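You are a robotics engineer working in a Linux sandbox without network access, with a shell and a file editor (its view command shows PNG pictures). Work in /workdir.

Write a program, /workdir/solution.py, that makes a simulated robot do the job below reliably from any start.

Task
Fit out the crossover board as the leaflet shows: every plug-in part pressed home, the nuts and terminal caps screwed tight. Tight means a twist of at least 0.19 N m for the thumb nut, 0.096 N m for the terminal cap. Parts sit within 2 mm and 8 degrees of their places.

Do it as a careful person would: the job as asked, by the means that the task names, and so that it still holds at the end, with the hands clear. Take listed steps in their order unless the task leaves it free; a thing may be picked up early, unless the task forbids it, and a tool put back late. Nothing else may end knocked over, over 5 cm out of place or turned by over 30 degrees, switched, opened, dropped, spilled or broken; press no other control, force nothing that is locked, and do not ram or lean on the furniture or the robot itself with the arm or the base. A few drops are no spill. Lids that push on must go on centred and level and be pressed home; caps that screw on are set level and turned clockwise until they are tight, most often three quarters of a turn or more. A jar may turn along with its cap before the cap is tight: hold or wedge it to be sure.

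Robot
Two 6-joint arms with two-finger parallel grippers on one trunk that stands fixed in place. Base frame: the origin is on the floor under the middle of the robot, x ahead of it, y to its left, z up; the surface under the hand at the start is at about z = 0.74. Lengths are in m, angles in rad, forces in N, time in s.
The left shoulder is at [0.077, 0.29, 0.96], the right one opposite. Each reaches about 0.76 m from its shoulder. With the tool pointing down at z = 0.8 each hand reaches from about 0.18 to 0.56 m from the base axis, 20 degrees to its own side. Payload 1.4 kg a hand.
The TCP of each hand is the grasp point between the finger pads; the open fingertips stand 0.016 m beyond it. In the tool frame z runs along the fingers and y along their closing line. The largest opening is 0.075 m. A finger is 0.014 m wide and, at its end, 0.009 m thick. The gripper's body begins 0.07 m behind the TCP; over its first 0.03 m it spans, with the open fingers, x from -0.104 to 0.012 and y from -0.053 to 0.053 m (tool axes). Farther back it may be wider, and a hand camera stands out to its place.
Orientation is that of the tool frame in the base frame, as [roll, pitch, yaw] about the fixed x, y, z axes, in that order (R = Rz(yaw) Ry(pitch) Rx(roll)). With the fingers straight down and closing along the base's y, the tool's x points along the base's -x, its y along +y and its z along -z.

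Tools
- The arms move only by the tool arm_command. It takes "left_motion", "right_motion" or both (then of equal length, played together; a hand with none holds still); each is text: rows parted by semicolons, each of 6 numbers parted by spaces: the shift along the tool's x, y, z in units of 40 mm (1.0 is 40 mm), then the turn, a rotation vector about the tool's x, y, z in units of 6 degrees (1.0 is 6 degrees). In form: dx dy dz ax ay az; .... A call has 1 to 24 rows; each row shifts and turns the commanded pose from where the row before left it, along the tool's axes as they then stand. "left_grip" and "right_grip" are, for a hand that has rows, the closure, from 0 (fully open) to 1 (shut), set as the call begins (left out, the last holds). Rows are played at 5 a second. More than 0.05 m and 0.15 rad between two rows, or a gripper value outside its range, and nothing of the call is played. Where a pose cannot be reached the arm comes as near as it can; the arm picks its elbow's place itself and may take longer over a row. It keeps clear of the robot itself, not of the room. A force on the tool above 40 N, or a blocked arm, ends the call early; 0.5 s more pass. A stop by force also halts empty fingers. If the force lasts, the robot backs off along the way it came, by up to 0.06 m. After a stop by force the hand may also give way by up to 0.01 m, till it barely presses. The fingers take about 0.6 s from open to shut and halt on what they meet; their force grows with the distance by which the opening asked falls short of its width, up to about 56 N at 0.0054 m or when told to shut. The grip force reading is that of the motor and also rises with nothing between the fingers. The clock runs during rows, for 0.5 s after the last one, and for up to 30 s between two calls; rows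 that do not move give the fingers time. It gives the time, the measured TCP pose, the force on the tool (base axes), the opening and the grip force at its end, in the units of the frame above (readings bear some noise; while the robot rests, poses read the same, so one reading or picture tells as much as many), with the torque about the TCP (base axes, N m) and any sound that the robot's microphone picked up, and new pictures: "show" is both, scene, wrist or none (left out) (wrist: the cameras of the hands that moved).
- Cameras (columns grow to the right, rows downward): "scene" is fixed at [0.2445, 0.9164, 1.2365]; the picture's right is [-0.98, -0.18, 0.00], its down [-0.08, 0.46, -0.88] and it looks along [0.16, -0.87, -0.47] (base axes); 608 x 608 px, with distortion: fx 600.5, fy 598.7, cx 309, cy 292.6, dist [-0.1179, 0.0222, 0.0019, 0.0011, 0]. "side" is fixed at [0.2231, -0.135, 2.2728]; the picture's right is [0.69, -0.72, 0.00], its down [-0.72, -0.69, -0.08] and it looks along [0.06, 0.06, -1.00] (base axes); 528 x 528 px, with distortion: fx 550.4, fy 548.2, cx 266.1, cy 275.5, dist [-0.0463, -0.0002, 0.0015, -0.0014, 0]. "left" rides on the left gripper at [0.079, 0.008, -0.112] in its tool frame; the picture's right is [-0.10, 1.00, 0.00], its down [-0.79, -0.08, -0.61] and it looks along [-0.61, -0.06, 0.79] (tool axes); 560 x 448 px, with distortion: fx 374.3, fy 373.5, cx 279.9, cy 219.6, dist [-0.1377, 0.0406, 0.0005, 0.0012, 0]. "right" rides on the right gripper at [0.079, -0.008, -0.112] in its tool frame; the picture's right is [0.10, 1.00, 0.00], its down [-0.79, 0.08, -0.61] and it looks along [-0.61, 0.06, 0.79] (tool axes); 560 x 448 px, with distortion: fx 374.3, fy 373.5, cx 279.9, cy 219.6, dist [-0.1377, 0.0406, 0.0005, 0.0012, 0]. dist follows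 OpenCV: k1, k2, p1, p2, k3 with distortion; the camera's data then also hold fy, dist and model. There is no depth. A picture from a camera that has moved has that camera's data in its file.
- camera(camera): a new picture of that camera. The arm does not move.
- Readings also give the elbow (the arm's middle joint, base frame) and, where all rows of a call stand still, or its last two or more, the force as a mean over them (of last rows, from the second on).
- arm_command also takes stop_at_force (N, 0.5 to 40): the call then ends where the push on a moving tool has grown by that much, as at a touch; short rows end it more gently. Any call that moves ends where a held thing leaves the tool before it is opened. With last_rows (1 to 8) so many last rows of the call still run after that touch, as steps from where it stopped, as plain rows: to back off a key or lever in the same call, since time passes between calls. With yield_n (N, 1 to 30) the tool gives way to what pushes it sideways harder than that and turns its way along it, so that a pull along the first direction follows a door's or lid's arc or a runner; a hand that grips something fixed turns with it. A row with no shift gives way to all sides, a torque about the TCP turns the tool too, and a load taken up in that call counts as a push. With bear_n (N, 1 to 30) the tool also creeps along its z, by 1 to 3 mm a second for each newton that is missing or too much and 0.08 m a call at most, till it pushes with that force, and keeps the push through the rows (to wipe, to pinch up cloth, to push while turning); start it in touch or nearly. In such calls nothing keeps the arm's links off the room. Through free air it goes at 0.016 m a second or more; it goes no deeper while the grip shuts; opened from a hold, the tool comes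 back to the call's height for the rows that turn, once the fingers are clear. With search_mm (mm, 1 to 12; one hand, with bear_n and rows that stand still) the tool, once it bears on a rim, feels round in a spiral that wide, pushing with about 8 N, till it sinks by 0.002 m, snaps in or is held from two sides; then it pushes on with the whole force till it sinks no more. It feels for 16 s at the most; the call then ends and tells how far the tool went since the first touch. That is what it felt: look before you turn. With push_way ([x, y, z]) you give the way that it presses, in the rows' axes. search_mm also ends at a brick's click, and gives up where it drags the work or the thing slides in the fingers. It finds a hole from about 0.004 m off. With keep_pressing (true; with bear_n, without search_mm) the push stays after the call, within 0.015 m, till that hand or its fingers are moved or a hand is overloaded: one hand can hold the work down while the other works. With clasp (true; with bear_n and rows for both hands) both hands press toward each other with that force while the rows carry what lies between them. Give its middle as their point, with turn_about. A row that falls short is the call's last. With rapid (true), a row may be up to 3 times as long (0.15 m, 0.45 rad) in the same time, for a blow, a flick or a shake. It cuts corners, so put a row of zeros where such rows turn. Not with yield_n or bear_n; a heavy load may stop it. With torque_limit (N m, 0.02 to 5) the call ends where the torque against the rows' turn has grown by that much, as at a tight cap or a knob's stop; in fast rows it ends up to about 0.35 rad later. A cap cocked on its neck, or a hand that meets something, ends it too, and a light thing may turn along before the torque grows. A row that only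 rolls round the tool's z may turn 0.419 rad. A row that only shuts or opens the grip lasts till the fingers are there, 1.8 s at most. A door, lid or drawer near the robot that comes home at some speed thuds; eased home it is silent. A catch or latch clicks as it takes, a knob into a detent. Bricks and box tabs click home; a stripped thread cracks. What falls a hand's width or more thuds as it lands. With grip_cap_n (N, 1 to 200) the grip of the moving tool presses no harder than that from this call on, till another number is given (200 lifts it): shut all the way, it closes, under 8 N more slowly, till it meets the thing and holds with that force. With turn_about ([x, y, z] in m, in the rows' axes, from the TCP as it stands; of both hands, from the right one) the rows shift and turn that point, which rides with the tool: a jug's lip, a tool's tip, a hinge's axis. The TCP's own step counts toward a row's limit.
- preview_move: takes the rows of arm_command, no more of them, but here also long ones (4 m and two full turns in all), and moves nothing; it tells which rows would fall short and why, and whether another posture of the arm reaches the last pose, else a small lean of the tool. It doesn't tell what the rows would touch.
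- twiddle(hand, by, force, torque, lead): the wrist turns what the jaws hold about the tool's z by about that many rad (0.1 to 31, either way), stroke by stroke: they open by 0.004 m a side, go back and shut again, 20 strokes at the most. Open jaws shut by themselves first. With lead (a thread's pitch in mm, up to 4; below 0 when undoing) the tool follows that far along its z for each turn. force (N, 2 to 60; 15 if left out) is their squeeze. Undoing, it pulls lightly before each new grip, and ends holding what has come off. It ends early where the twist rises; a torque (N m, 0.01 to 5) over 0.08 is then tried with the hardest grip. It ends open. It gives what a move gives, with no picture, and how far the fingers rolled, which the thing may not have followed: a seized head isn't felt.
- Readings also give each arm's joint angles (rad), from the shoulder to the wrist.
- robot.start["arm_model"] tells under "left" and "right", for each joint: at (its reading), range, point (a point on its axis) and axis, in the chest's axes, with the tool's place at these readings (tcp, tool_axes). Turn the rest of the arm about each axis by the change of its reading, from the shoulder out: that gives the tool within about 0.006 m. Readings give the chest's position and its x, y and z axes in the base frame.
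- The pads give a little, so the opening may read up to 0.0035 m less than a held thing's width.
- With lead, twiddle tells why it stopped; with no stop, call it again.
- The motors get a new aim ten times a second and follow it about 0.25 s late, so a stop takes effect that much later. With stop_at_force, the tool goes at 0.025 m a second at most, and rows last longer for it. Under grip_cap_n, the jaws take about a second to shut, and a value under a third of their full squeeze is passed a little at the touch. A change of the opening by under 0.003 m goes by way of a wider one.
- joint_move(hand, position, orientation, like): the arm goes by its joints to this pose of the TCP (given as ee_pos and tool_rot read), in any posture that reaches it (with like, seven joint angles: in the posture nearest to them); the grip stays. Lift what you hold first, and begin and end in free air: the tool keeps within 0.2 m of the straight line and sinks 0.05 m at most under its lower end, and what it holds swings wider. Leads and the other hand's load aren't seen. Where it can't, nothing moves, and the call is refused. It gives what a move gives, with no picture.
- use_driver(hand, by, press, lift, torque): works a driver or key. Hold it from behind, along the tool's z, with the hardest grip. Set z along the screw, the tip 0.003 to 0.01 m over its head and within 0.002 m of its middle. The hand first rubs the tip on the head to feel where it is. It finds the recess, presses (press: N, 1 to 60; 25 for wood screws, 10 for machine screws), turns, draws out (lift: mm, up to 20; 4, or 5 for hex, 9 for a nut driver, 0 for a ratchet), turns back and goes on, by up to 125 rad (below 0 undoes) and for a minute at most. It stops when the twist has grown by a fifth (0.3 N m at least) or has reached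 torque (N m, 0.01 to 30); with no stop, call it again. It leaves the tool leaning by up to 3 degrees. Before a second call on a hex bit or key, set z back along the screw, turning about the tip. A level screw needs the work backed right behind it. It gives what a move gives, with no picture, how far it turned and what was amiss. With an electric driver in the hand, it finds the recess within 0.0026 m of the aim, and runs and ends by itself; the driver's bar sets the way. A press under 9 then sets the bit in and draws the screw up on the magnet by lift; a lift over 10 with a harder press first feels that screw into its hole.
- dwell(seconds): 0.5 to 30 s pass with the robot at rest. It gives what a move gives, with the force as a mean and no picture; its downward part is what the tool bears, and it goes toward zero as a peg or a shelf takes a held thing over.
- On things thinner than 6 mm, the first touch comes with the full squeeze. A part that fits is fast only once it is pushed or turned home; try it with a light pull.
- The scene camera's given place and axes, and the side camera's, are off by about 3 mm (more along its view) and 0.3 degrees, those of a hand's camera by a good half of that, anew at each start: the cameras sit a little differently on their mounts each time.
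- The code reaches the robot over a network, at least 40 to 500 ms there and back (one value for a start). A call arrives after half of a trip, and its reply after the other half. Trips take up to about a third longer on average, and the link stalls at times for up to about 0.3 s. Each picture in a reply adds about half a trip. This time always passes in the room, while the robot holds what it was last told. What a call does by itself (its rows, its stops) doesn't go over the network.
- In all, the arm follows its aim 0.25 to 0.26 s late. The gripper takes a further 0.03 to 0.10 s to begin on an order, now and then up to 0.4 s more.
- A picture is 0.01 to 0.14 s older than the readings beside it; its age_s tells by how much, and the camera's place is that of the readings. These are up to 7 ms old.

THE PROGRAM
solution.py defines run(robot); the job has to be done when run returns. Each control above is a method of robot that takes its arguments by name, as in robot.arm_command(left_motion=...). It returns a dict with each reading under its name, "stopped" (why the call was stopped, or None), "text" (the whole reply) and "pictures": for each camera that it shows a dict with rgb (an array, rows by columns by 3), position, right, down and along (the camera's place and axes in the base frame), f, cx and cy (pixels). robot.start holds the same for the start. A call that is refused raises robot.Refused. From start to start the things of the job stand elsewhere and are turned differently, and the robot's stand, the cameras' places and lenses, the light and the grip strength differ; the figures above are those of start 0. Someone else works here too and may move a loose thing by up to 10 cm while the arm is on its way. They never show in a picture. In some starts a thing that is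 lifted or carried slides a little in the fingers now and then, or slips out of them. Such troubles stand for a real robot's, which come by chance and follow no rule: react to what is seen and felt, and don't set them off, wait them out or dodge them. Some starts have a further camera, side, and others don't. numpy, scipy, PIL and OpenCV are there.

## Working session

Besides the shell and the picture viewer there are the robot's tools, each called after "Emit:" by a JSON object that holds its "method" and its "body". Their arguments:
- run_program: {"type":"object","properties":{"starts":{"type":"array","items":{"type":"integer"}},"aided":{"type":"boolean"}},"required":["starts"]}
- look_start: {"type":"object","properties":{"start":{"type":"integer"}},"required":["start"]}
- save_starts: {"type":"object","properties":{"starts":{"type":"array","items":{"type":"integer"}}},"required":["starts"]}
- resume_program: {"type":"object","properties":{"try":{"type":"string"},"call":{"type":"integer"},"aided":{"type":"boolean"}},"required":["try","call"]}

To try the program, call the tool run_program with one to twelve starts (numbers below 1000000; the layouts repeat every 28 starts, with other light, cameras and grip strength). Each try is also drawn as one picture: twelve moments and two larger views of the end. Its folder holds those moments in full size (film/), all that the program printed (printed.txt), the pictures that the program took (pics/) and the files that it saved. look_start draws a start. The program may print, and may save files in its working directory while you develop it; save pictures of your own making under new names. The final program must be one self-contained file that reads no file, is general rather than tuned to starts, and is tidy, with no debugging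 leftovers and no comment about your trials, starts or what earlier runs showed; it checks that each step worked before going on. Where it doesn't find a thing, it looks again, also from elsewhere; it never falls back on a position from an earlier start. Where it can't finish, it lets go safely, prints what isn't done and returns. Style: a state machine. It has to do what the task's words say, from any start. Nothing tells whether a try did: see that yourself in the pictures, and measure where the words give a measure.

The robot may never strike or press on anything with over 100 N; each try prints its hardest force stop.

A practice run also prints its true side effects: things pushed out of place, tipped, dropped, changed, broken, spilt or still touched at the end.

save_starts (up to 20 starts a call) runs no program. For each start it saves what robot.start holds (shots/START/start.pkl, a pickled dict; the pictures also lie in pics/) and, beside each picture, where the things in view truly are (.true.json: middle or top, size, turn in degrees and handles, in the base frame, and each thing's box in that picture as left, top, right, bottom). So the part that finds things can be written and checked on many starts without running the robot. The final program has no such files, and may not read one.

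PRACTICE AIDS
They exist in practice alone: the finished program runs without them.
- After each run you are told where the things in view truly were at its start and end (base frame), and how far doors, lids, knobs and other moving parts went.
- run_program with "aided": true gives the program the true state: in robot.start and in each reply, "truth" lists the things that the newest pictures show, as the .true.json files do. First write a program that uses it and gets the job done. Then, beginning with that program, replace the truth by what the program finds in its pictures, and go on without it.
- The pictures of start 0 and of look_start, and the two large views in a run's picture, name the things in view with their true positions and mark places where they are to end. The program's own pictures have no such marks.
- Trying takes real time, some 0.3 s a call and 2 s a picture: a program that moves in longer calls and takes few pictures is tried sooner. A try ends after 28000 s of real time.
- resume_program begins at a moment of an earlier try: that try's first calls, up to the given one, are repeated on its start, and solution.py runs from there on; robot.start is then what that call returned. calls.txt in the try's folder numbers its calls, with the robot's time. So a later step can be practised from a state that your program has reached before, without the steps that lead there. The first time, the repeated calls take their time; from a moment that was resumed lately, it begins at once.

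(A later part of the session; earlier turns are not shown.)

```bash
cd /workdir; cat src/f_paint.py src/g_space.py src/h_rig.py
```

```text
from f_fit import *


# ------------------------------------------------- telling things by their colour

HUES = {'red': (1, 9, 0.4), 'orange': (21.5, 4.5, 0.55), 'brass': (39.5, 4, 0.5), 'yellow': (47, 5, 0.6),
        'green': (139, 20, 0.3), 'blue': (225, 12, 0.42), 'purple': (268, 16, 0.3)}
COLOURS = list(HUES) + ['white', 'grey', 'black']


def ramp(value, low, high):
    return np.clip((value - low) / (high - low), 0, 1)


@lru_cache(5)
def tones(view):
    """Pictures of hue, saturation and value (the table's is one), of neutrality, of detail and of the light around."""
    pixels = view.rgb[::5, ::5][view.free[::5, ::5] > 0].astype(np.float32)
    plain = pixels[(np.ptp(pixels, axis=1) < 0.2 * pixels.max(1)) & (pixels.max(1) > 80) & (pixels.max(1) < 252)]
    table = np.median(plain, 0) if len(plain) > 300 else np.float32([170] * 3)
    hsv = cv2.cvtColor(cv2.GaussianBlur(view.rgb.astype(np.float32), (0, 0), 0.7) / table, cv2.COLOR_RGB2HSV)
    neutral = ramp(hsv[..., 1] * np.minimum(hsv[..., 2] / 0.4, 1), 0.24, 0.14)
    fine = np.log(hsv[..., 2] + 0.1)
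    detail = np.abs(fine - cv2.GaussianBlur(fine, (0, 0), 2)) * cv2.erode(neutral * view.free, np.ones((5, 5)))
    around = np.where((view.free > 0) & (neutral > 0.5), 100 * hsv[..., 2], 95)[::4, ::4].clip(65, 255).astype(np.uint8)
    return hsv, neutral, cv2.GaussianBlur(detail, (0, 0), 2), cv2.medianBlur(around, 25)


def paint(view, points):
    """How much each of the points looks like each of the colours."""
    hsv, neutral, detail, around = tones(view)
    uv = view.project(points)
    hue, strength, value = np.moveaxis(sample(hsv, uv, cv2.INTER_NEAREST), -1, 0)
    relative = 100 * value / np.maximum(sample(around, uv / 4), 1)
    neutral, detail = sample(neutral, uv), sample(detail, uv)
    shares = [ramp(np.abs(wrap(hue - middle, 360)), 1.4 * width, 0.7 * width) * ramp(strength, least - 0.12, least)
              * ramp(value, 0.12, 0.25) for middle, width, least in HUES.values()]
    shares += [neutral * ramp(relative, 1.05, 1.22), neutral * ramp(detail, 0.008, 0.025) * ramp(value, 0.3, 0.5),
               neutral * ramp(value, 0.65, 0.5) * ramp(relative, 0.8, 0.6)]
    return np.stack(shares, -1)


def colour_maps(views, grid, solids):
    """How much of each colour the views show at each point of the grid, and how well they show the point at all."""
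    total, weights = np.zeros(grid.shape[:-1] + (len(COLOURS),), np.float32), np.zeros(grid.shape[:-1], np.float32)
    for view in views:
        way = view.eye - grid
        weight = ramp(way[..., 2] / norm(way), 0.55, 0.8) * ramp(norm(way), 520, 300) * view.sees(view.project(grid))
        for solid in solids:
            near = (weight > 0) & np.all(np.abs(grid - solid.centre)[..., :2] < solid.extent[:2] + 3 * solid.extent[2] + 12, -1)
            weight[near] *= ~solid.hides(view.eye, grid[near], 2.5)
        seen = weight > 0
        if seen.any():
            total[seen] += weight[seen, None] * paint(view, grid[seen])
            weights += weight
    return total, weights


def colour_spots(kind, total, weights, grid, count):
    """The middles of the patches that have the part's colour and about its size, and how clear they are."""
    radius = kind.half[1:].mean() if kind.pitch else kind.half[0]
    amount, weight = (cv2.GaussianBlur(image, (0, 0), 0.5 * radius / (grid[1, 0, 0] - grid[0, 0, 0]))
                      for image in (total[..., COLOURS.index(kind.colour)].copy(), weights))
    share, spots = amount / (weight + 0.15) * (weights > 0.05), []
    while share.max() > 0.25 and len(spots) < count:
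        spots.append((grid.reshape(-1, 3)[np.argmax(share)], share.max()))
        share[norm(grid - spots[-1][0]) < 1.8 * radius] = 0
    return spots


def likeness(kind, pose, views, solids=()):
    """How much more of the part's colour there is on its body than around it."""
    corners = part_outline(kind, np.zeros(3))[0][:, 2]
    inside, outside = [], []
    for view in views:
        uv = view.project(apply(pose, corners))
        if np.any(uv < -900):
            continue
        hull, middle = cv2.convexHull(uv.astype(np.float32))[:, 0], uv.mean(0)
        rim = (hull + np.linspace(0, 0.75, 4)[:, None, None] * (np.roll(hull, 1, 0) - hull)).reshape(-1, 2) - middle
        rings = ([0.3 * rim, 0.55 * rim, 0.8 * rim], [rim + 4 * view.scale(pose[:3, 3]) * unit(rim)])
        for shares, ring in zip((inside, outside), rings):
            points = view.eye + view.rays(middle + np.vstack(ring)) * (norm(view.eye - pose[:3, 3]) - 5)
            points = points[view.in_sight(points, solids)]
            shares += list(paint(view, points)[:, COLOURS.index(kind.colour)])
    return np.sum(inside) / (len(inside) + 10) - 0.7 * np.sum(outside) / (len(outside) + 10)
from f_paint import *


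# --------------------------------------------------------------- free space

TABLE_TOP = block((TABLE_FRONT - 5, 900), (-1500, 1500), (TABLE - 40, TABLE))
BEAM = block((-200, 170), (-445, 445), (790, 860))
BACK_OF_BENCH = block((330, 700), (-900, 900), (TABLE, 110))
LINK_BALLS = [(0, 0.5, 42), (0, 1, 48), (1, 0.25, 40), (1, 0.5, 36), (1, 0.75, 36), (1, 1, 44), (2, 1, 40)]


def place_balls(pose, balls):
    centres = apply(pose, balls[..., :3])
    return np.concatenate([centres, np.broadcast_to(balls[..., 3:], centres.shape[:-1] + (1,))], -1)


def link_balls(joints):
    """An arm up to its wrist as balls, from the arm's base."""
    points = arm_points(joints)
    centres = [points[..., k, :] * (1 - share) + points[..., k + 1, :] * share for k, share, _ in LINK_BALLS]
    outward = -(turn(2, joints[..., 0]) @ turn(1, joints[..., 1:4].sum(-1)))[..., :3, 0]
    centres += [points[..., 3, :] + 72 * outward, 0.7 * points[..., 2, :] + 0.3 * points[..., 3, :] + 55 * outward]
    radii = np.array([ball[2] for ball in LINK_BALLS] + [44, 36])
    centres = np.stack(centres, -2)
    return np.concatenate([centres, np.broadcast_to(radii[:, None], centres.shape[:-1] + (1,))], -1)


def part_balls(kind):
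    """Points on the corners, edges and pins of a part."""
    points = body_edges(kind)[0][:, -1]
    if kind.pitch:
        points = np.vstack([points, [[0, y, -kind.half[2] - PIN_LENGTH] for y in (kind.pitch / 2, -kind.pitch / 2)]])
    return np.c_[points, np.ones(len(points))]


def gaps(balls, solids, reach=30.0):
    """The smallest distance of each set of balls from the solids, as far as reach."""
    flat = balls.reshape(-1, 4)
    best = np.full(len(flat), reach)
    low, high = (flat[:, :3] - flat[:, 3:] - reach).T.copy(), (flat[:, :3] + flat[:, 3:] + reach).T.copy()
    lowest, highest = low.min(1, initial=np.inf), high.max(1, initial=-np.inf)
    for solid in solids:
        bottom, top = solid.centre - solid.extent, solid.centre + solid.extent
        if np.all(lowest < top) and np.all(highest > bottom):
            near = np.flatnonzero((low[2] < top[2]) & (low[1] < top[1]) & (high[1] > bottom[1])
                                  & (low[0] < top[0]) & (high[0] > bottom[0]))
            best[near] = np.minimum(best[near], solid.distance(flat[near, :3]) - flat[near, 3])
    return best.reshape(balls.shape[:-1]).min(-1, initial=reach)


def ball_gaps(a, b):
    return (norm(a[..., :, None, :3] - b[..., None, :, :3]) - a[..., :, None, 3] - b[..., None, :, 3]).min((-1, -2))


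def hand_gaps(balls, pose, opening):
    """The smallest distance of each set of balls from a hand."""
    return (hand_distance(apply(inv(pose), balls[..., :3]), opening) - balls[..., 3]).min(-1)


def interpolate(waypoints, step=0.07):
    """Joint angles in small steps along straight lines between the waypoints."""
    path = [waypoints[0][None]]
    for a, b in zip(waypoints, waypoints[1:]):
        path.append(np.linspace(a, b, int(np.max(np.abs(b - a) * [1.5, 1.5, 1.2, 0.8, 0.6, 0.4]) / step) + 2)[1:])
    return np.vstack(path)


def between(a, b, count):
    """Poses on the straight way from a to b, without a."""
    return a @ twist(np.linspace(0, 1, count + 1)[1:, None] * untwist(inv(a) @ b))
from g_space import *
import re


# ----------------------------------------------------------------- the arms

STICTION = np.array([3.0, 7.0, 5.0, 4.0, 4.5, 4.5]) * 1e-3
STIFFNESS = np.array([80, 80, 80, 10, 10, 10.0])
ROW_UNITS = np.repeat([40, 6 * DEG], 3)
ROW_SHIFT, ROW_TURN = 42.0, 0.135


class Trouble(Exception):
    """A step did not work out."""


class Arm:
    """One arm: its readings, the aim that its motors hold, and what it carries.

    Adrift means that the controller has changed the aim by itself, so that it is only roughly known."""

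    def __init__(self, side, calibration, reply):
        self.side, self.calibration = side, calibration
        self.joints = self.aim = inverse(inv(ARM_BASE[side]) @ read_pose(reply, side))
        self.heading = self.sense = np.zeros(6)
        self.trim = np.eye(4)
        self.load = self.clear_opening = None
        self.adrift = False
        self.read(reply)

    def read(self, reply):
        joints = inverse(inv(ARM_BASE[self.side]) @ read_pose(reply, self.side))
        self.sense = np.clip(self.sense + self.heading * np.abs(joints - self.joints) / 0.003, -1, 1)
        self.joints, self.readings = joints, list(reply[self.side + '_joint angles'])
        self.opening = 1000 * reply[self.side + '_grip_width']
        self.squeeze = reply[self.side + '_grasp_force']
        self.force = np.array(reply.get(self.side + '_mean force', reply[self.side + '_wrist_force']), float)

    def aim_through(self, aims):
        """The rows of arm_command that take the motors through these aims."""
        aims = np.vstack([self.aim, aims])
        for step in np.diff(aims, axis=0):
            self.heading = np.where(np.abs(step) > 0.0005, np.sign(step), self.heading)
        self.aim = aims[-1]
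        poses = forward(aims)
        rows = untwist(inv(poses[:-1]) @ poses[1:]) / ROW_UNITS
        return ';'.join(' '.join(f'{value:.6f}' for value in row) for row in rows)

    @property
    def pose(self):
        return self.calibration.tool(self.side, self.joints, self.sense) @ self.trim

    @property
    def has_lost_load(self):
        return bool(self.load) and self.opening < 4

    @property
    def mount(self):
        return self.calibration.arms[self.side]['mount']

    @property
    def hand(self):
        return Hand(self.pose, self.opening)

    def solve(self, pose):
        return self.calibration.joints(self.side, pose @ inv(self.trim))

    def tool(self, joints):
        return self.calibration.tool(self.side, joints)

    def links(self, joints):
        balls = link_balls(self.calibration.true_joints(self.side, joints))
        balls[..., :3] = apply(self.calibration.arms[self.side]['origin'], balls[..., :3])
        return balls

    def balls(self, joints, opening=None):
        """The whole arm, with what it carries, as balls."""
        hand = hand_balls(self.opening if opening is None else opening)
        if self.load:
            hand = np.vstack([hand, place_balls(self.load.in_hand, part_balls(self.load.kind))])
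        return np.concatenate([self.links(joints), place_balls(self.tool(joints), hand)], -2)

    def can_take(self, joints, room=0.05):
        """Whether the joints are in range, with the hand clear of its own arm."""
        fine = joint_room(joints) > room
        links = link_balls(joints[fine])
        fine[fine] = ((ball_gaps(place_balls(forward(joints[fine]), BODY_BALLS[[0, 2, -1]]), links[:, :6]) > 5)
                      & (links[:, 6, 0] * np.cos(joints[fine][:, 0]) + links[:, 6, 1] * np.sin(joints[fine][:, 0]) > 90))
        return fine

    def strain(self, joints, point, force, torque=(0, 0, 0)):
        """How far beyond the joints the motors have to aim for a force (N) at a point of the tool, and a torque (N m)."""
        poses = self.tool(joints[..., None, :] + 1e-4 * np.vstack([np.zeros(6), np.eye(6)])) @ shift(point)
        moves = untwist(inv(poses[..., :1, :, :]) @ poses[..., 1:, :, :]) / 1e-4
        axes = np.swapaxes(poses[..., 0, :3, :3], -1, -2)
        wrench = np.concatenate([axes @ np.multiply(force, 1e-3)[..., None], axes @ np.asarray(torque, float)[..., None]], -2)
        return (moves @ wrench)[..., 0] / STIFFNESS

    def sag(self, joints):
        """How far beyond the joints the motors have to aim to bear what the hand holds."""
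        if not (self.load and self.load.kind.weight):
            return 0 * joints
        return self.strain(joints, self.load.in_hand[:3, 3], self.load.kind.weight * EZ)

    @property
    def slack(self):
        """By how much friction, or a touch, keeps the joints from the aim."""
        return self.aim - self.joints - self.sag(self.joints)

    def aims(self, path):
        """Aims that draw the joints along the path in spite of their friction and their load."""
        slack, aims = np.clip(self.slack, -2 * STICTION, 2 * STICTION), []
        for joints, step in zip(path, np.diff(np.vstack([self.joints, path]), axis=0)):
            slack = np.clip(slack + 1.5 * step, np.minimum(slack, -STICTION), np.maximum(slack, STICTION))
            aims.append(joints + slack)
        return np.array(aims) + self.sag(path)


def pace(paths, speed=1.0):
    """Dense joint paths of any lengths as rows of one length that start and end gently."""
    fine = np.linspace(0, 1, 100)

    def at(path, shares):
        return np.stack([np.interp(shares, np.linspace(0, 1, len(path)), column) for column in path.T], -1)

    effort = 1e-6
    for path in paths.values():
        poses = forward(at(path, fine))
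        steps = untwist(inv(poses[:-1]) @ poses[1:])
        effort = np.maximum(effort, np.maximum(norm(steps[:, :3]) / ROW_SHIFT, norm(steps[:, 3:]) / ROW_TURN))
    spent = np.concatenate([[0], np.cumsum(effort)])
    count = int(spent[-1] / speed * 1.1 + 1.7)
    weights = np.minimum(1, 0.5 * np.minimum(np.arange(count) + 1.2, count - np.arange(count)))
    shares = np.interp(np.cumsum(weights) / weights.sum() * spent[-1], spent, fine)
    return {key: at(path, shares) for key, path in paths.items()}


class Rig:
    """Both arms, moved and read in the board frame."""

    def __init__(self, robot):
        self.robot = robot
        self.calibration = Calibration()
        self.sounds = []
        self.arms = [Arm(side, self.calibration, robot.start) for side in SIDES]

    def other(self, arm):
        return self.arms[1 - self.arms.index(arm)]

    def call(self, tool, **arguments):
        reply = getattr(self.robot, tool)(**arguments)
        for arm in self.arms:
            arm.read(reply)
        self.sounds += re.findall(r'\w+', ' '.join(re.findall('heard:(.*)', reply['text'])))
        return reply

    def play(self, aims, grips=None, hold=0, show='none', **options):
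        """Send the motors through the aims; grips are openings in mm. Only a torque limit may end the move early."""
        aims = {arm: np.vstack([rows] + [rows[-1:]] * hold) for arm, rows in aims.items()}
        count = len(next(iter(aims.values())))
        for first in range(0, count, 24):
            arguments = {arm.side + '_grip': float(np.clip(1 - opening / OPEN, 0, 1)) for arm, opening in (grips or {}).items()}
            before = {arm: arm.aim for arm in aims}
            for arm, rows in aims.items():
                arguments[arm.side + '_motion'] = arm.aim_through(rows[first:first + 24])
            try:
                reply = self.call('arm_command', show=show if first + 24 >= count else 'none', **arguments, **options)
            except self.robot.Refused as refusal:
                for arm in aims:
                    arm.aim = before[arm]
                raise Trouble(f'a move was refused: {refusal}')
            for arm in aims:
                arm.adrift |= bool(reply['stopped']) or f'{arm.side} hand out of reach' in reply['text']
            if reply['stopped']:
                for arm in aims:
                    arm.aim = arm.joints.copy()
                if not ('torque_limit' in options and any(why in reply['stopped'] for why in ('torque grew', 'left the tool'))):
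                    raise Trouble('a move was ' + reply['stopped'])
                break
        if any(arm.has_lost_load for arm in self.arms):
            raise Trouble('the part has slipped out of the fingers')
        return reply

    def anchor(self, arm):
        """Give an arm that is adrift, and in free air, a known aim again."""
        if arm.adrift:
            aim = arm.joints + arm.sag(arm.joints)
            pose = ARM_BASE[arm.side] @ forward(aim)
            try:
                self.call('joint_move', hand=arm.side, position=(pose[:3, 3] / 1000).tolist(), like=arm.readings,
                          orientation=Rotation.from_matrix(pose[:3, :3]).as_euler('xyz').tolist())
                arm.aim, arm.adrift = aim, False
            except self.robot.Refused:
                arm.aim = aim + np.clip(arm.slack, -2 * STICTION, 2 * STICTION)

    def follow(self, paths, speed=1.0, **options):
        """Move the arms together along joint paths."""
        rows = pace({arm: np.vstack([arm.joints, path]) for arm, path in paths.items()}, speed)
        return self.play({arm: arm.aims(path) for arm, path in rows.items()}, **options)

    def press(self, arm, point, force, torque=(0, 0, 0), rows=3, **options):
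        """Stay put, and build up a force at a point of the tool, and a torque."""
        goal = arm.joints + arm.strain(arm.joints, point, force, torque)
        return self.play({arm: np.linspace(arm.aim, goal, rows + 1)[1:]}, hold=2, **options)

    def line(self, arm, pose):
        path = arm.solve(between(arm.pose, pose, 8))
        if joint_room(path).min() < -0.02:
            raise Trouble('a pose is out of reach')
        return path

    def slide(self, arm, pose, speed=0.3, **options):
        """Move the tool on a straight line."""
        return self.follow({arm: self.line(arm, pose)}, speed, **options)

    def settle(self, arm, pose):
        """Nudge the fingertips, by a few mm at a time, to where the tool pose puts them; returns the miss that is left."""
        for allowed in (1, 1, 1.5, 3, np.inf):
            miss = apply(pose, FINGER_TIP * EZ) - apply(arm.pose, FINGER_TIP * EZ)
            if norm(miss) < allowed:
                return miss
            step = arm.solve(shift(0.8 * miss / max(norm(miss) / 4, 1)) @ arm.pose) - arm.solve(arm.pose)
            against = np.clip(arm.slack, -STICTION, STICTION) * (arm.slack * step < 0)
            self.play({arm: (arm.aim + step - against)[None]}, hold=1)

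    def grip(self, arm, opening, **options):
        return self.play({arm: arm.aim[None]}, {arm: opening}, **options)

    def view(self, arm, picture):
        view = View(picture, arm.pose @ arm.mount)
        view.free = hand_mask(view, arm.mount, arm.opening + 2 * bool(arm.load))
        view.cover(np.vstack([arm.links(arm.joints)[:6], self.other(arm).balls(self.other(arm).joints)]))
        view.hands = [each.hand for each in self.arms]
        return view

    def learn(self, arm, view, solids):
        """Look for the board in a fresh view; where it shows, improve the calibration and the view's pose."""
        calibration, side = self.calibration, arm.side
        if view.sees(view.project(PRINT_LINES[:, 2])).sum() < 14:
            return False
        found = track_board(view, solids, np.clip(2 * calibration.doubt(side, arm.joints), 1.5, 8))
        if found is None:
            return False
        pose, information = found[:2]
        calibration.add(side, arm.joints, arm.sense, pose, information)
        calibration.fit(1)
        expected = calibration.camera(side, arm.joints, arm.sense) @ PIVOT
        gain = np.linalg.solve(information + np.linalg.inv(3 * calibration.MISFIT), information)
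        view.pose = expected @ twist(gain @ untwist(inv(expected) @ pose @ PIVOT)) @ inv(PIVOT)
        arm.trim = inv(calibration.tool(side, arm.joints, arm.sense)) @ view.pose @ inv(arm.mount)
        view.hands = [each.hand for each in self.arms]
        return True
```

```bash
cd /workdir; cat src/i_move.py src/k_see.py
```

```text
from h_rig import *
from itertools import islice


# ------------------------------------------------------- moving about the bench

PARKED = {side: inverse(inv(ARM_BASE[side]) @ downward([290, 440 * sign, 1000], 0.3 * sign))
          for side, sign in zip(SIDES, (1, -1))}
TRAVEL_GAP = 14.0


class NoWay(Trouble):
    """The arms cannot get to where they are wanted."""


class Part:
    """A part, with its pose on the bench or in a hand.

    The score tells how well pictures bear the pose out; rough means that only its whereabouts are known."""

    def __init__(self, kind, pose, score=0.0, rough=False):
        self.kind, self.pose, self.score, self.rough = kind, pose, score, rough
        self.sure = self.pins_known = False
        self.in_hand = self.place = None
        self.failures = 0

    @property
    def upright(self):
        return self.pose[2, 2] > 0.9

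    @property
    def solids(self):
        kind = self.kind
        if self.rough:
            return [Solid(shift(self.pose[:3, 3]), [norm(kind.half[1:]) + 3] * 2 + [kind.half.max() + 5], True)]
        body = Solid(self.pose, kind.half, kind.round)
        if not kind.pitch or self.place:
            return [body]
        pins = self.pose @ shift([0, 0, -kind.half[2] - PIN_LENGTH / 2])
        return [body, Solid(pins, [1, kind.pitch / 2 + 1, PIN_LENGTH / 2])]


class Mover(Rig):
    """The rig, with what it knows of the things around it."""

    def __init__(self, robot):
        super().__init__(robot)
        self.parts = []
        self.backdrop = [BACK_OF_BENCH]
        self.random = np.random.default_rng(0)

    def things(self, skip=None):
        """What stands on the board and the table."""
        return FITTINGS + [solid for part in self.parts if part is not skip and part.in_hand is None for solid in part.solids]

    def obstacles(self, skip=None):
        beam = Solid(self.calibration.arms['base'] @ BEAM.pose, BEAM.half)
        return [TABLE_TOP, beam] + self.backdrop + BOARD + RAILS + self.things(skip)

    def room(self, arm, joints, opening=None, skip=None):
        """How far the arm keeps from the obstacles at each set of joint angles."""
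        return gaps(arm.balls(joints, opening)[..., 1:, :], self.obstacles(skip))

    @staticmethod
    def room_between(a, a_joints, b, b_joints):
        """How far two arms keep from each other."""
        a_balls, b_balls, links = a.balls(a_joints), b.balls(b_joints), len(LINK_BALLS) + 2
        return np.min([hand_gaps(a_balls, b.tool(b_joints), b.opening), hand_gaps(b_balls, a.tool(a_joints), a.opening),
                       ball_gaps(a_balls[..., :links, :], b_balls[..., :links, :]) - 10], 0)

    def backed(self, arm, joints, back):
        return np.clip(self.calibration.joints(arm.side, arm.tool(joints) @ shift([0, 0, -back])), JOINT_LOW, JOINT_HIGH)

    def raised(self, arm, joints, height):
        lifted = self.calibration.joints(arm.side, shift([0, 0, height]) @ arm.tool(joints))
        return lifted if joint_room(lifted) > 0.02 else np.clip(joints + np.array([0, -1.5, 1, 0, 0, 0]) * height / 400,
                                                                JOINT_LOW + 0.03, JOINT_HIGH - 0.03)

    def routes(self, arm, goal, opening=None):
        """Joint paths to the goal that keep clear of the obstacles, the plainest first."""
        start = arm.joints
        leave, arrive = self.backed(arm, start, 60), self.backed(arm, goal, 60)
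        detours = [[], [arrive], [leave], [leave, arrive]]
        for height in (50, 110):
            up, over = self.raised(arm, start, height), self.raised(arm, goal, height)
            detours += [[self.raised(arm, (start + goal) / 2, height)], [up], [over], [up, over]]
        detours += [[leave, PARKED[arm.side], arrive], [up, PARKED[arm.side], over]]
        detours += [[up, (up + over) / 2 + self.random.normal(0, 0.4, 6), over] for _ in range(25)]
        for detour in detours:
            path = interpolate([start] + detour + [goal])
            if arm.can_take(path[2:-2], -0.03).all():
                room = self.room(arm, path, opening)
                if keeps_clear(room, TRAVEL_GAP):
                    yield path

    def travel(self, goals, grips=None, **options):
        """Take one arm or both to joint angles; an arm without a goal makes way if it has to."""
        grips = grips or {}
        goals = {arm: goals.get(arm, arm.joints) for arm in self.arms} | goals
        moving = [arm for arm in self.arms if goals[arm] is not arm.joints]
        openings = {arm: max(arm.opening, grips.get(arm, 0)) for arm in self.arms}
        paths = {arm: next(self.routes(arm, goals[arm], openings[arm]), None) for arm in moving}
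        if any(path is None for path in paths.values()):
            raise NoWay('there is no clear way')
        if not self.pass_each_other(paths):
            idle = self.other(moving[0]) if len(moving) == 1 else None
            aside = {idle: next(self.routes(idle, PARKED[idle.side]), idle.joints[None])} if idle else {}
            if not (idle and self.pass_each_other(paths | aside)):
                return self.travel_in_turn({arm: goals[arm] for arm in moving}, grips, **options)
            paths |= aside
        return self.run_paths(paths, grips, **options)

    def run_paths(self, paths, grips=None, **options):
        for arm in paths:
            self.anchor(arm)
            arm.trim = np.eye(4)
        reply = self.follow(paths, grips={arm: grips[arm] for arm in grips or {} if arm in paths}, hold=1, **options)
        for arm, path in paths.items():
            miss = norm((forward(arm.joints) - forward(path[-1]))[:3, 3])
            arm.adrift |= miss > 10
            if miss > 20:
                raise Trouble('an arm has been held up on its way')
        return reply

    def pass_each_other(self, paths):
        rows = pace({arm: paths.get(arm, np.array([arm.joints] * 2)) for arm in self.arms}, 0.6)
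        a, b = (np.vstack([arm.joints, rows[arm]]) for arm in self.arms)
        return keeps_clear(self.room_between(self.arms[0], a, self.arms[1], b), 20)

    def travel_in_turn(self, goals, grips, **options):
        """Park whichever arm is in the way, then move one arm after the other."""
        waiting, reply = list(goals), None
        unparked = [arm for arm in self.arms[::-1] if arm not in goals] + waiting[::-1]
        while waiting:
            moves = [(arm, goals[arm], waiting) for arm in waiting] + [(arm, PARKED[arm.side], unparked) for arm in unparked]
            for arm, goal, queue in moves:
                others = [each for each in waiting if each is not arm]
                blocked = self.room_between(arm, goal, self.other(arm), self.other(arm).joints) < 2
                if blocked or (queue is unparked and arm in goals and arm not in waiting):
                    continue
                routes = islice(self.routes(arm, goal, max(arm.opening, grips.get(arm, 0))), 14)
                path = next((path for path in routes if self.pass_each_other({arm: path})), None)
                if path is not None:
                    last = queue is waiting and not others
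                    reply = self.run_paths({arm: path}, grips, **(options if last else {}))
                    queue.remove(arm)
                    break
            else:
                raise NoWay("the arms are in each other's way")
        return reply

    def picture(self, camera, reply=None):
        """The camera's picture in the reply, or else a new one."""
        return (reply or {}).get('pictures', {}).get(camera) or self.robot.camera(camera=camera)['pictures'][camera]

    def look(self, arm, reply=None):
        view = self.view(arm, self.picture(arm.side, reply))
        carried = [Solid(each.pose @ each.load.in_hand, each.load.kind.half + 2, each.load.kind.round)
                   for each in self.arms if each.load]
        self.learn(arm, view, self.things() + carried + [self.other(arm).hand] * self.are_close())
        return view

    def are_close(self):
        return bool(norm(self.arms[0].pose[:3, 3] - self.arms[1].pose[:3, 3]) < 330)

    def viewpoints(self, arm, target, distances=(180, 240), elevations=(55, 88), apart_from=(), aims=(2, 19), count=1):
        """Joint angles at which the hand's camera has the target ahead of its fingers, the nearest first."""
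        draw = lambda low, high: self.random.uniform(low, high, 3000)
        bearing = turn(2, draw(-np.pi, np.pi)) @ turn(1, (90 + draw(*elevations)) * DEG)
        cameras = (shift(target) @ bearing @ shift(-draw(*distances)[:, None] * EZ) @ turn(2, draw(-np.pi, np.pi))
                   @ turn(0, -draw(*aims) * DEG))
        joints = self.calibration.joints(arm.side, cameras @ inv(arm.mount))
        cost = norm((joints - arm.joints) * [2, 2, 1.5, 1, 1, 0.7]) + 0.004 * norm(cameras[:, :3, 3] - target)
        cost += 2 * np.maximum(0.6 + (cameras @ inv(arm.mount))[:, 2, 2], 0)
        for view in apart_from:
            cost += 6 * np.maximum(0.55 - norm(unit(view.eye - target) + bearing[:, :3, 2]), 0)
        order = np.flatnonzero(arm.can_take(joints, 0.06))
        order, found = order[np.argsort(cost[order])], []
        for batch in (order[:8], order[8:80]):
            if len(batch) and len(found) < count:
                found += list(joints[batch[self.room(arm, joints[batch], None if arm.load else OPEN) > 20]])
        return found[:count]

    def look_from(self, arm, joints):
        return self.look(arm, self.go_alone(arm, joints, None if arm.load else OPEN))

    def go_alone(self, arm, joints, opening=None):
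        """Take an arm to joint angles and a picture from there, with the other arm out of the way."""
        idle = self.other(arm)
        goals = {arm: joints} | ({idle: PARKED[idle.side]} if np.abs(idle.joints - PARKED[idle.side]).max() > 0.1 else {})
        return self.travel(goals, {arm: opening} if opening else {}, show='wrist' if len(goals) == 1 else 'none')


def keeps_clear(room, gap):
    """Whether a path keeps the gap, or near its ends at least no less than the ends themselves."""
    steps = np.arange(len(room))
    return bool(np.all(room >= np.minimum(gap, np.minimum(room[0] + steps, room[-1] + steps[::-1]) - 1.5)))
from j_grasp import *
from itertools import product


# ------------------------------------------------------------------- looking

BENCH = np.array([[TABLE_FRONT + 4, -560], [285, 580]])
LOOKALIKES = (CEMENT, LOAD)


class Looker(Planner):
    """Finds the board, the leaflet and the parts, and measures them."""

    def __init__(self, robot):
        super().__init__(robot)
        self.leaflet = None
        self.spares, self.mistaken = [], []

    def find_leaflet(self, views, margin):
        """Take the leaflet for an obstacle, which reaches margin mm beyond what the views suggest."""
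        picture = self.robot.start['pictures']['scene']
        low, high = np.array([(50, -340), (380, 340)])
        if self.leaflet is not None:
            low, high = np.maximum(low, self.leaflet[:2, 3] - 130), np.minimum(high, self.leaflet[:2, 3] + 130)
            points = apply(self.leaflet, leaflet_probes()[0][:, 0])
            views = sorted(views, key=lambda view: -view.sees(view.project(points)).sum())[:8]
        self.leaflet = search_leaflet([View(picture, self.calibration.arms['base'] @ camera_pose(picture))] + views, low, high)
        self.backdrop = [BACK_OF_BENCH, Solid(self.leaflet @ shift([57, 0, 140]), [62 + margin / 4, 216 + margin, 165])]

    def seat_cameras(self):
        for arm in self.arms:
            view = self.view(arm, self.robot.start['pictures'][arm.side])
            seat, support, information = fit_seat(view, arm.side, arm.opening)
            if support > 0.4:
                self.calibration.seats[arm.side] = (seat, np.linalg.cholesky(information).T)
        self.calibration.fit()

    def lock_on(self, arm):
        """Search a view from high above for the board, and take it as the arm's first sighting."""
        calibration, views = self.calibration, []
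        for _ in range(6):
            for joints in self.viewpoints(arm, np.zeros(3), (300, 350), (55, 85), views, (8, 16)):
                views.append(self.view(arm, self.picture(arm.side, self.go_alone(arm, joints))))
                view, fits = views[-1], []
                area = min(3 * calibration.doubt(arm.side, arm.joints), 130)
                for view.pose in search_board(view, area, np.array([-5, -2.5, 0, 2.5, 5]) * DEG)[:4]:
                    fits.append(track_board(view, FITTINGS, 8) or (None, None, 0))
                view.pose, information, good = max(fits, key=lambda fit: fit[2])[:3]
                if good >= 40:
                    calibration.add(arm.side, arm.joints, arm.sense, view.pose, information)
                    calibration.fit(4)
                    return view
                view.pose = arm.pose @ arm.mount
        raise Trouble('the board is not to be found')

    def calibrate(self, arm, count):
        """Look at the board in the postures about which the least is known."""
        views = []
        for _ in range(count):
            target = np.array([0, self.random.uniform(-70, 70), 0])
            choices = self.viewpoints(arm, target, (190, 260), (50, 88), count=40)
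            if choices:
                doubts = np.array([self.calibration.doubt(arm.side, joints) for joints in choices])
                views.append(self.look_from(arm, choices[np.argmin(np.abs(doubts - 4))]))
        return views

    def find_board(self):
        self.seat_cameras()
        self.find_leaflet([], 80)
        views = []
        for arm in self.arms:
            views.append(self.lock_on(arm))
            self.find_leaflet(views, 60)
            views += self.calibrate(arm, 5)
        return views

    def nearer_arm(self, point):
        return min(self.arms, key=lambda arm: norm(self.calibration.arms[arm.side]['origin'][:3, 3] - point))

    def survey(self, area, views=()):
        """Add views until each spot of an area of the table has been seen from two sides."""
        spots = np.stack(np.meshgrid(*map(np.arange, area[0] + 5, area[1], (25, 25)), TABLE + 8), -1).reshape(-1, 3)
        spots = spots[gaps(np.c_[spots, np.zeros(len(spots))][:, None], self.backdrop) > 10]
        views, lens = list(views), {arm: self.view(arm, self.robot.start['pictures'][arm.side]) for arm in self.arms}

        def shows(view):
            return view.sees(view.project(spots)) & (norm(spots - view.eye) < 430) & (unit(view.eye - spots)[:, 2] > 0.68)

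        wanted = np.maximum(2 - sum((shows(view) for view in views), np.zeros(len(spots))), 0)
        for _ in range(26):
            if np.sum(wanted ** 2) <= 0.015 * len(spots):
                break
            side = spots[np.argmax(wanted * (2000 + spots[:, 1])), 1]
            targets = self.random.choice(spots, 3, p=unit(wanted * np.exp((spots[:, 1] - side).clip(None, 0) / 120)) ** 2)
            options = []
            for target in targets:
                arm = self.nearer_arm(target)
                for joints in self.viewpoints(arm, target, (250, 340), (55, 88), aims=(0, 14), count=8):
                    lens[arm].pose = self.calibration.camera(arm.side, joints)
                    fresh = min([norm(view.eye - lens[arm].eye) for view in views] + [80]) / 80
                    options.append((fresh * shows(lens[arm]) @ wanted ** 2, arm, joints))
            gain, arm, joints = max(options, key=lambda option: option[0], default=(0, None, None))
            if gain:
                views.append(self.look_from(arm, joints))
                wanted = np.maximum(wanted - shows(views[-1]), 0)
            else:
                wanted[norm(spots[:, None] - targets).min(1) < 40] = 0
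        return views

    def take_stock(self, area, views):
        """Replace what is known of the loose parts in an area of the table by what the views show."""
        x, y = np.meshgrid(*map(np.arange, area[0], area[1], (3.0, 3.0)), indexing='ij')
        grid = np.stack([x, y, np.where((np.abs(x) < 95) & (np.abs(y) < 150), 8, -6)], -1)
        dots = np.concatenate([grid, 0 * grid[..., :1]], -1)[..., None, :]
        known = self.loose() + self.spares
        inside = [part for part in known if np.all((part.pose[:2, 3] > area[0] + 10) & (part.pose[:2, 3] < area[1] - 10))]
        self.parts, self.spares = [part for part in self.parts if part not in known], []
        total, weights = colour_maps(views, grid, self.backdrop[1:] + self.things())
        total *= ((gaps(dots, self.backdrop[1:]) > 12) & (x > TABLE_FRONT + 8))[..., None]
        for colours, count in product((HUES, ('black', 'white'), ('grey',)), (2, 5)):
            total *= gaps(dots, self.things())[..., None] > 4
            kinds = [kind for kind in KINDS if kind.colour in colours and self.missing(kind)]
            spots = [(kind, *spot) for kind in kinds
                     for spot in colour_spots(kind, total, weights, grid, self.missing(kind) + (3 if colours is HUES else 5))]
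            spots += [(part.kind, part.pose[:3, 3], 0.5) for part in inside if part.kind in kinds
                      and not any(kind is part.kind and norm((spot - part.pose[:3, 3])[:2]) < 6 for kind, spot, _ in spots)]
            found = [self.sight(*spot, views, count) for spot in spots]
            found += [part for part in known if part.kind in kinds and part not in inside + self.spares]
            for part in sorted(filter(None, found), key=lambda part: -part.score):
                if not self.is_taken(part):
                    (self.parts if self.missing(part.kind) else self.spares).append(part)

    def loose(self):
        return [part for part in self.parts if not part.place and part.in_hand is None]

    def missing(self, kind):
        return max(sum(place.kind is kind for place in PLACES) - sum(part.kind is kind for part in self.parts), 0)

    def is_taken(self, part):
        """Whether something else is known to be where the part seems to lie."""
        middle, lying = part.pose[:3, 3], [each for each in self.parts if each.in_hand is None]
        core = place_balls(part.pose, part_balls(part.kind) * [0.55, 0.55, 0.55, 0])
        return (gaps(core, [each.solids[0] for each in lying if not each.rough]) < -1
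                or any(norm(each.pose[:2, 3] - middle[:2]) < 16 for each in lying)
                or any(kind is part.kind and norm(spot - middle) < 12 for kind, spot in self.mistaken))

    def sight(self, kind, spot, clarity, views, count):
        """The part near the spot, if it is there, as the best two of the count nearest views show it."""
        ring, solids = spot + norm(kind.half) * np.array([EX, EY, -EX, -EY]), BOARD + RAILS + self.things()
        merits = [view.sees(view.project(ring)).mean() ** 2 * view.scale(spot) * unit(view.eye - spot)[2] ** 2 for view in views]
        fits = []
        for view in [views[k] for k in np.argsort(merits)[::-1][:count] if merits[k] > 0.2]:
            pose, support = self.fit_resting(kind, [view], spot, 13 if kind.colour == 'grey' else 9, solids, 2)
            fits.append((support, likeness(kind, pose, [view], solids), pose, view))
        if not fits:
            return None
        fits = sorted(fits, key=lambda fit: -fit[0] - fit[1])[:2]
        support, colour = np.mean([fit[:2] for fit in fits], 0)
        part = Part(kind, max(fits, key=lambda fit: fit[0])[2], support + colour + clarity, support < 0.64)
        self.find_pins(part, [fit[3] for fit in fits], solids)
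        return part if support > 0.3 and colour > 0.15 and support + colour > 0.62 else None

    @staticmethod
    def fit_resting(kind, views, spot, reach, solids, count):
        """The best fit to the views of a part that rests on the table, the board or a rail, and its support."""
        x, y = spot[:2]
        edge = gaps(np.array([[x, y, -1, 0]]), BOARD + RAILS)
        levels = [TABLE] * bool(edge > -0.5 or max(abs(x) - 90, abs(y) - 145) > 0) + [0] * bool(edge < reach)
        poses = np.concatenate([resting_poses(kind, x, y, level) for level in levels])
        moves = square_grid(reach, 1.5, (-1.5, 1.5) if len(views) > 1 else (0,))
        scores = outline_scores(kind, views, poses, moves, solids)
        if not kind.pitch:
            scores *= 0.85 + 0.15 * poses[:, 2, 2:3]
        fits = [fit_part(kind, views, pose, spread_along(inv(pose), [5, 5, 2], [1, 1, 8]), solids, (4, 3, 2))[:2]
                for pose in best_few(poses, moves, scores, count)]
        return max(fits, key=lambda fit: fit[1])

    @staticmethod
    def fit_leaning(kind, views, spot, solids):
        """The best fit to the views of a part in any attitude, and its support."""
        poses, moves = leaning_poses(kind, spot), square_grid(10, 2, np.arange(-8, 15, 2))
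        fits = [fit_part(kind, views, pose, spread_along(np.eye(4), [4] * 3, [10] * 3), solids, (6, 4, 3, 2))[:2]
                for pose in best_few(poses, moves, outline_scores(kind, views, poses, moves, solids, 1.0), 10)]
        corners = np.c_[body_edges(kind)[0][:, -1], np.zeros(len(body_edges(kind)[0]))]
        sunk = [-gaps(place_balls(pose, corners), [TABLE_TOP] + BOARD + RAILS) for pose, _ in fits]
        return max(((pose, support - 0.04 * max(depth - 2, 0)) for (pose, support), depth in zip(fits, sunk)), key=lambda fit: fit[1])

    @staticmethod
    def find_pins(part, views, solids):
        """Turn the part's pose so that it has its pins where the views show them; a part without pins is taken top up."""
        variants = pin_variants(part.kind, part.pose)
        if part.kind.pitch:
            evidence = pin_evidence(part.kind, views, variants, solids)
            part.pose = variants[np.argmax(evidence)]
            rivals = variants[:, :3, 2] @ part.pose[:3, 2] < 0.5
            part.pins_known = evidence.max() > max(evidence[rivals].max() + 4, 1.5) and not part.kind.round
        elif part.pose[2, 2] < -0.5:
            part.pose = variants[-1]

    def measure(self, part, views, leaning):
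        """Fit a loose part, or one that looks like it, to close views; tell whether they bear it out."""
        spot, fits = part.pose[:3, 3], []
        solids = BOARD + RAILS + [solid for solid in self.things(part) if solid.distance(spot) > 2]
        unfitted = [kind for kind in LOOKALIKES if any(place.kind is kind and not self.filled(place) for place in PLACES)]
        for kind in unfitted if part.kind in unfitted and not part.sure else [part.kind]:
            pose, support = self.fit_resting(kind, views, spot, 12, solids, 5)
            if leaning:
                other, better = self.fit_leaning(kind, views, spot, solids)
                pose, support = (other, better) if better > support + 0.04 else (pose, support)
            fits.append((support, kind, pose))
        support, kind, pose = max(fits, key=lambda fit: fit[0] + 0.03 * (fit[1] is part.kind))
        colour = likeness(kind, pose, views, solids)
        if support < 0.42 or colour < (0.0 if kind in LOOKALIKES and support > 0.6 else 0.12 if kind is LOAD else 0.25):
            return False
        part.kind, part.pose, part.score, part.rough = kind, pose, support + colour + 1, support < 0.68 and not leaning
        part.sure = support > 0.68
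        self.find_pins(part, views, solids)
        return True

    def filled(self, place):
        return next((part for part in self.parts if part.place is place), None)

    def look_closely(self, point, count, views=()):
        """The views, and count more of a point from other sides."""
        arm, views = self.nearer_arm(point), list(views)
        for _ in range(count):
            views += [self.look_from(arm, joints) for joints in self.viewpoints(arm, point, apart_from=views)]
        return views

    def is_seated(self, part, views):
        """Whether the views bear out that a part is where it was put."""
        kind, solids = part.kind, BOARD + self.things(part)
        pose, support, _ = fit_part(kind, views, part.pose, spread_along(np.eye(4), [1, 1, 3], [1, 1, 2]), solids)
        off = (pose - part.pose)[:3, 3]
        coloured = kind.colour not in HUES or likeness(kind, pose, views, solids) > 0.15
        return support > 0.45 and norm(off[:2]) < 2 and abs(off[2]) < 2.5 and coloured

    def confirm(self, part, views):
        """Whether a part is where it was put, as the views or else fresh ones show."""
        return self.is_seated(part, views) or self.is_seated(part, self.look_closely(part.pose[:3, 3], 3))

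    def inspect(self, part):
        """Look at a loose part from close by, and tell whether it is there."""
        views, there = [], False
        for count in (2, 1):
            views = self.look_closely(part.pose[:3, 3], count, views)
            there = bool(views) and self.measure(part, views, count == 1)
            propped = gaps(place_balls(part.pose, part_balls(part.kind)), BOARD + RAILS + self.things(part)) < 3
            if there and not (part.rough or propped):
                break
        for other in self.parts:
            if there and other.rough and norm(other.pose[:3, 3] - part.pose[:3, 3]) < 70:
                self.measure(other, views, True)
        return there
```

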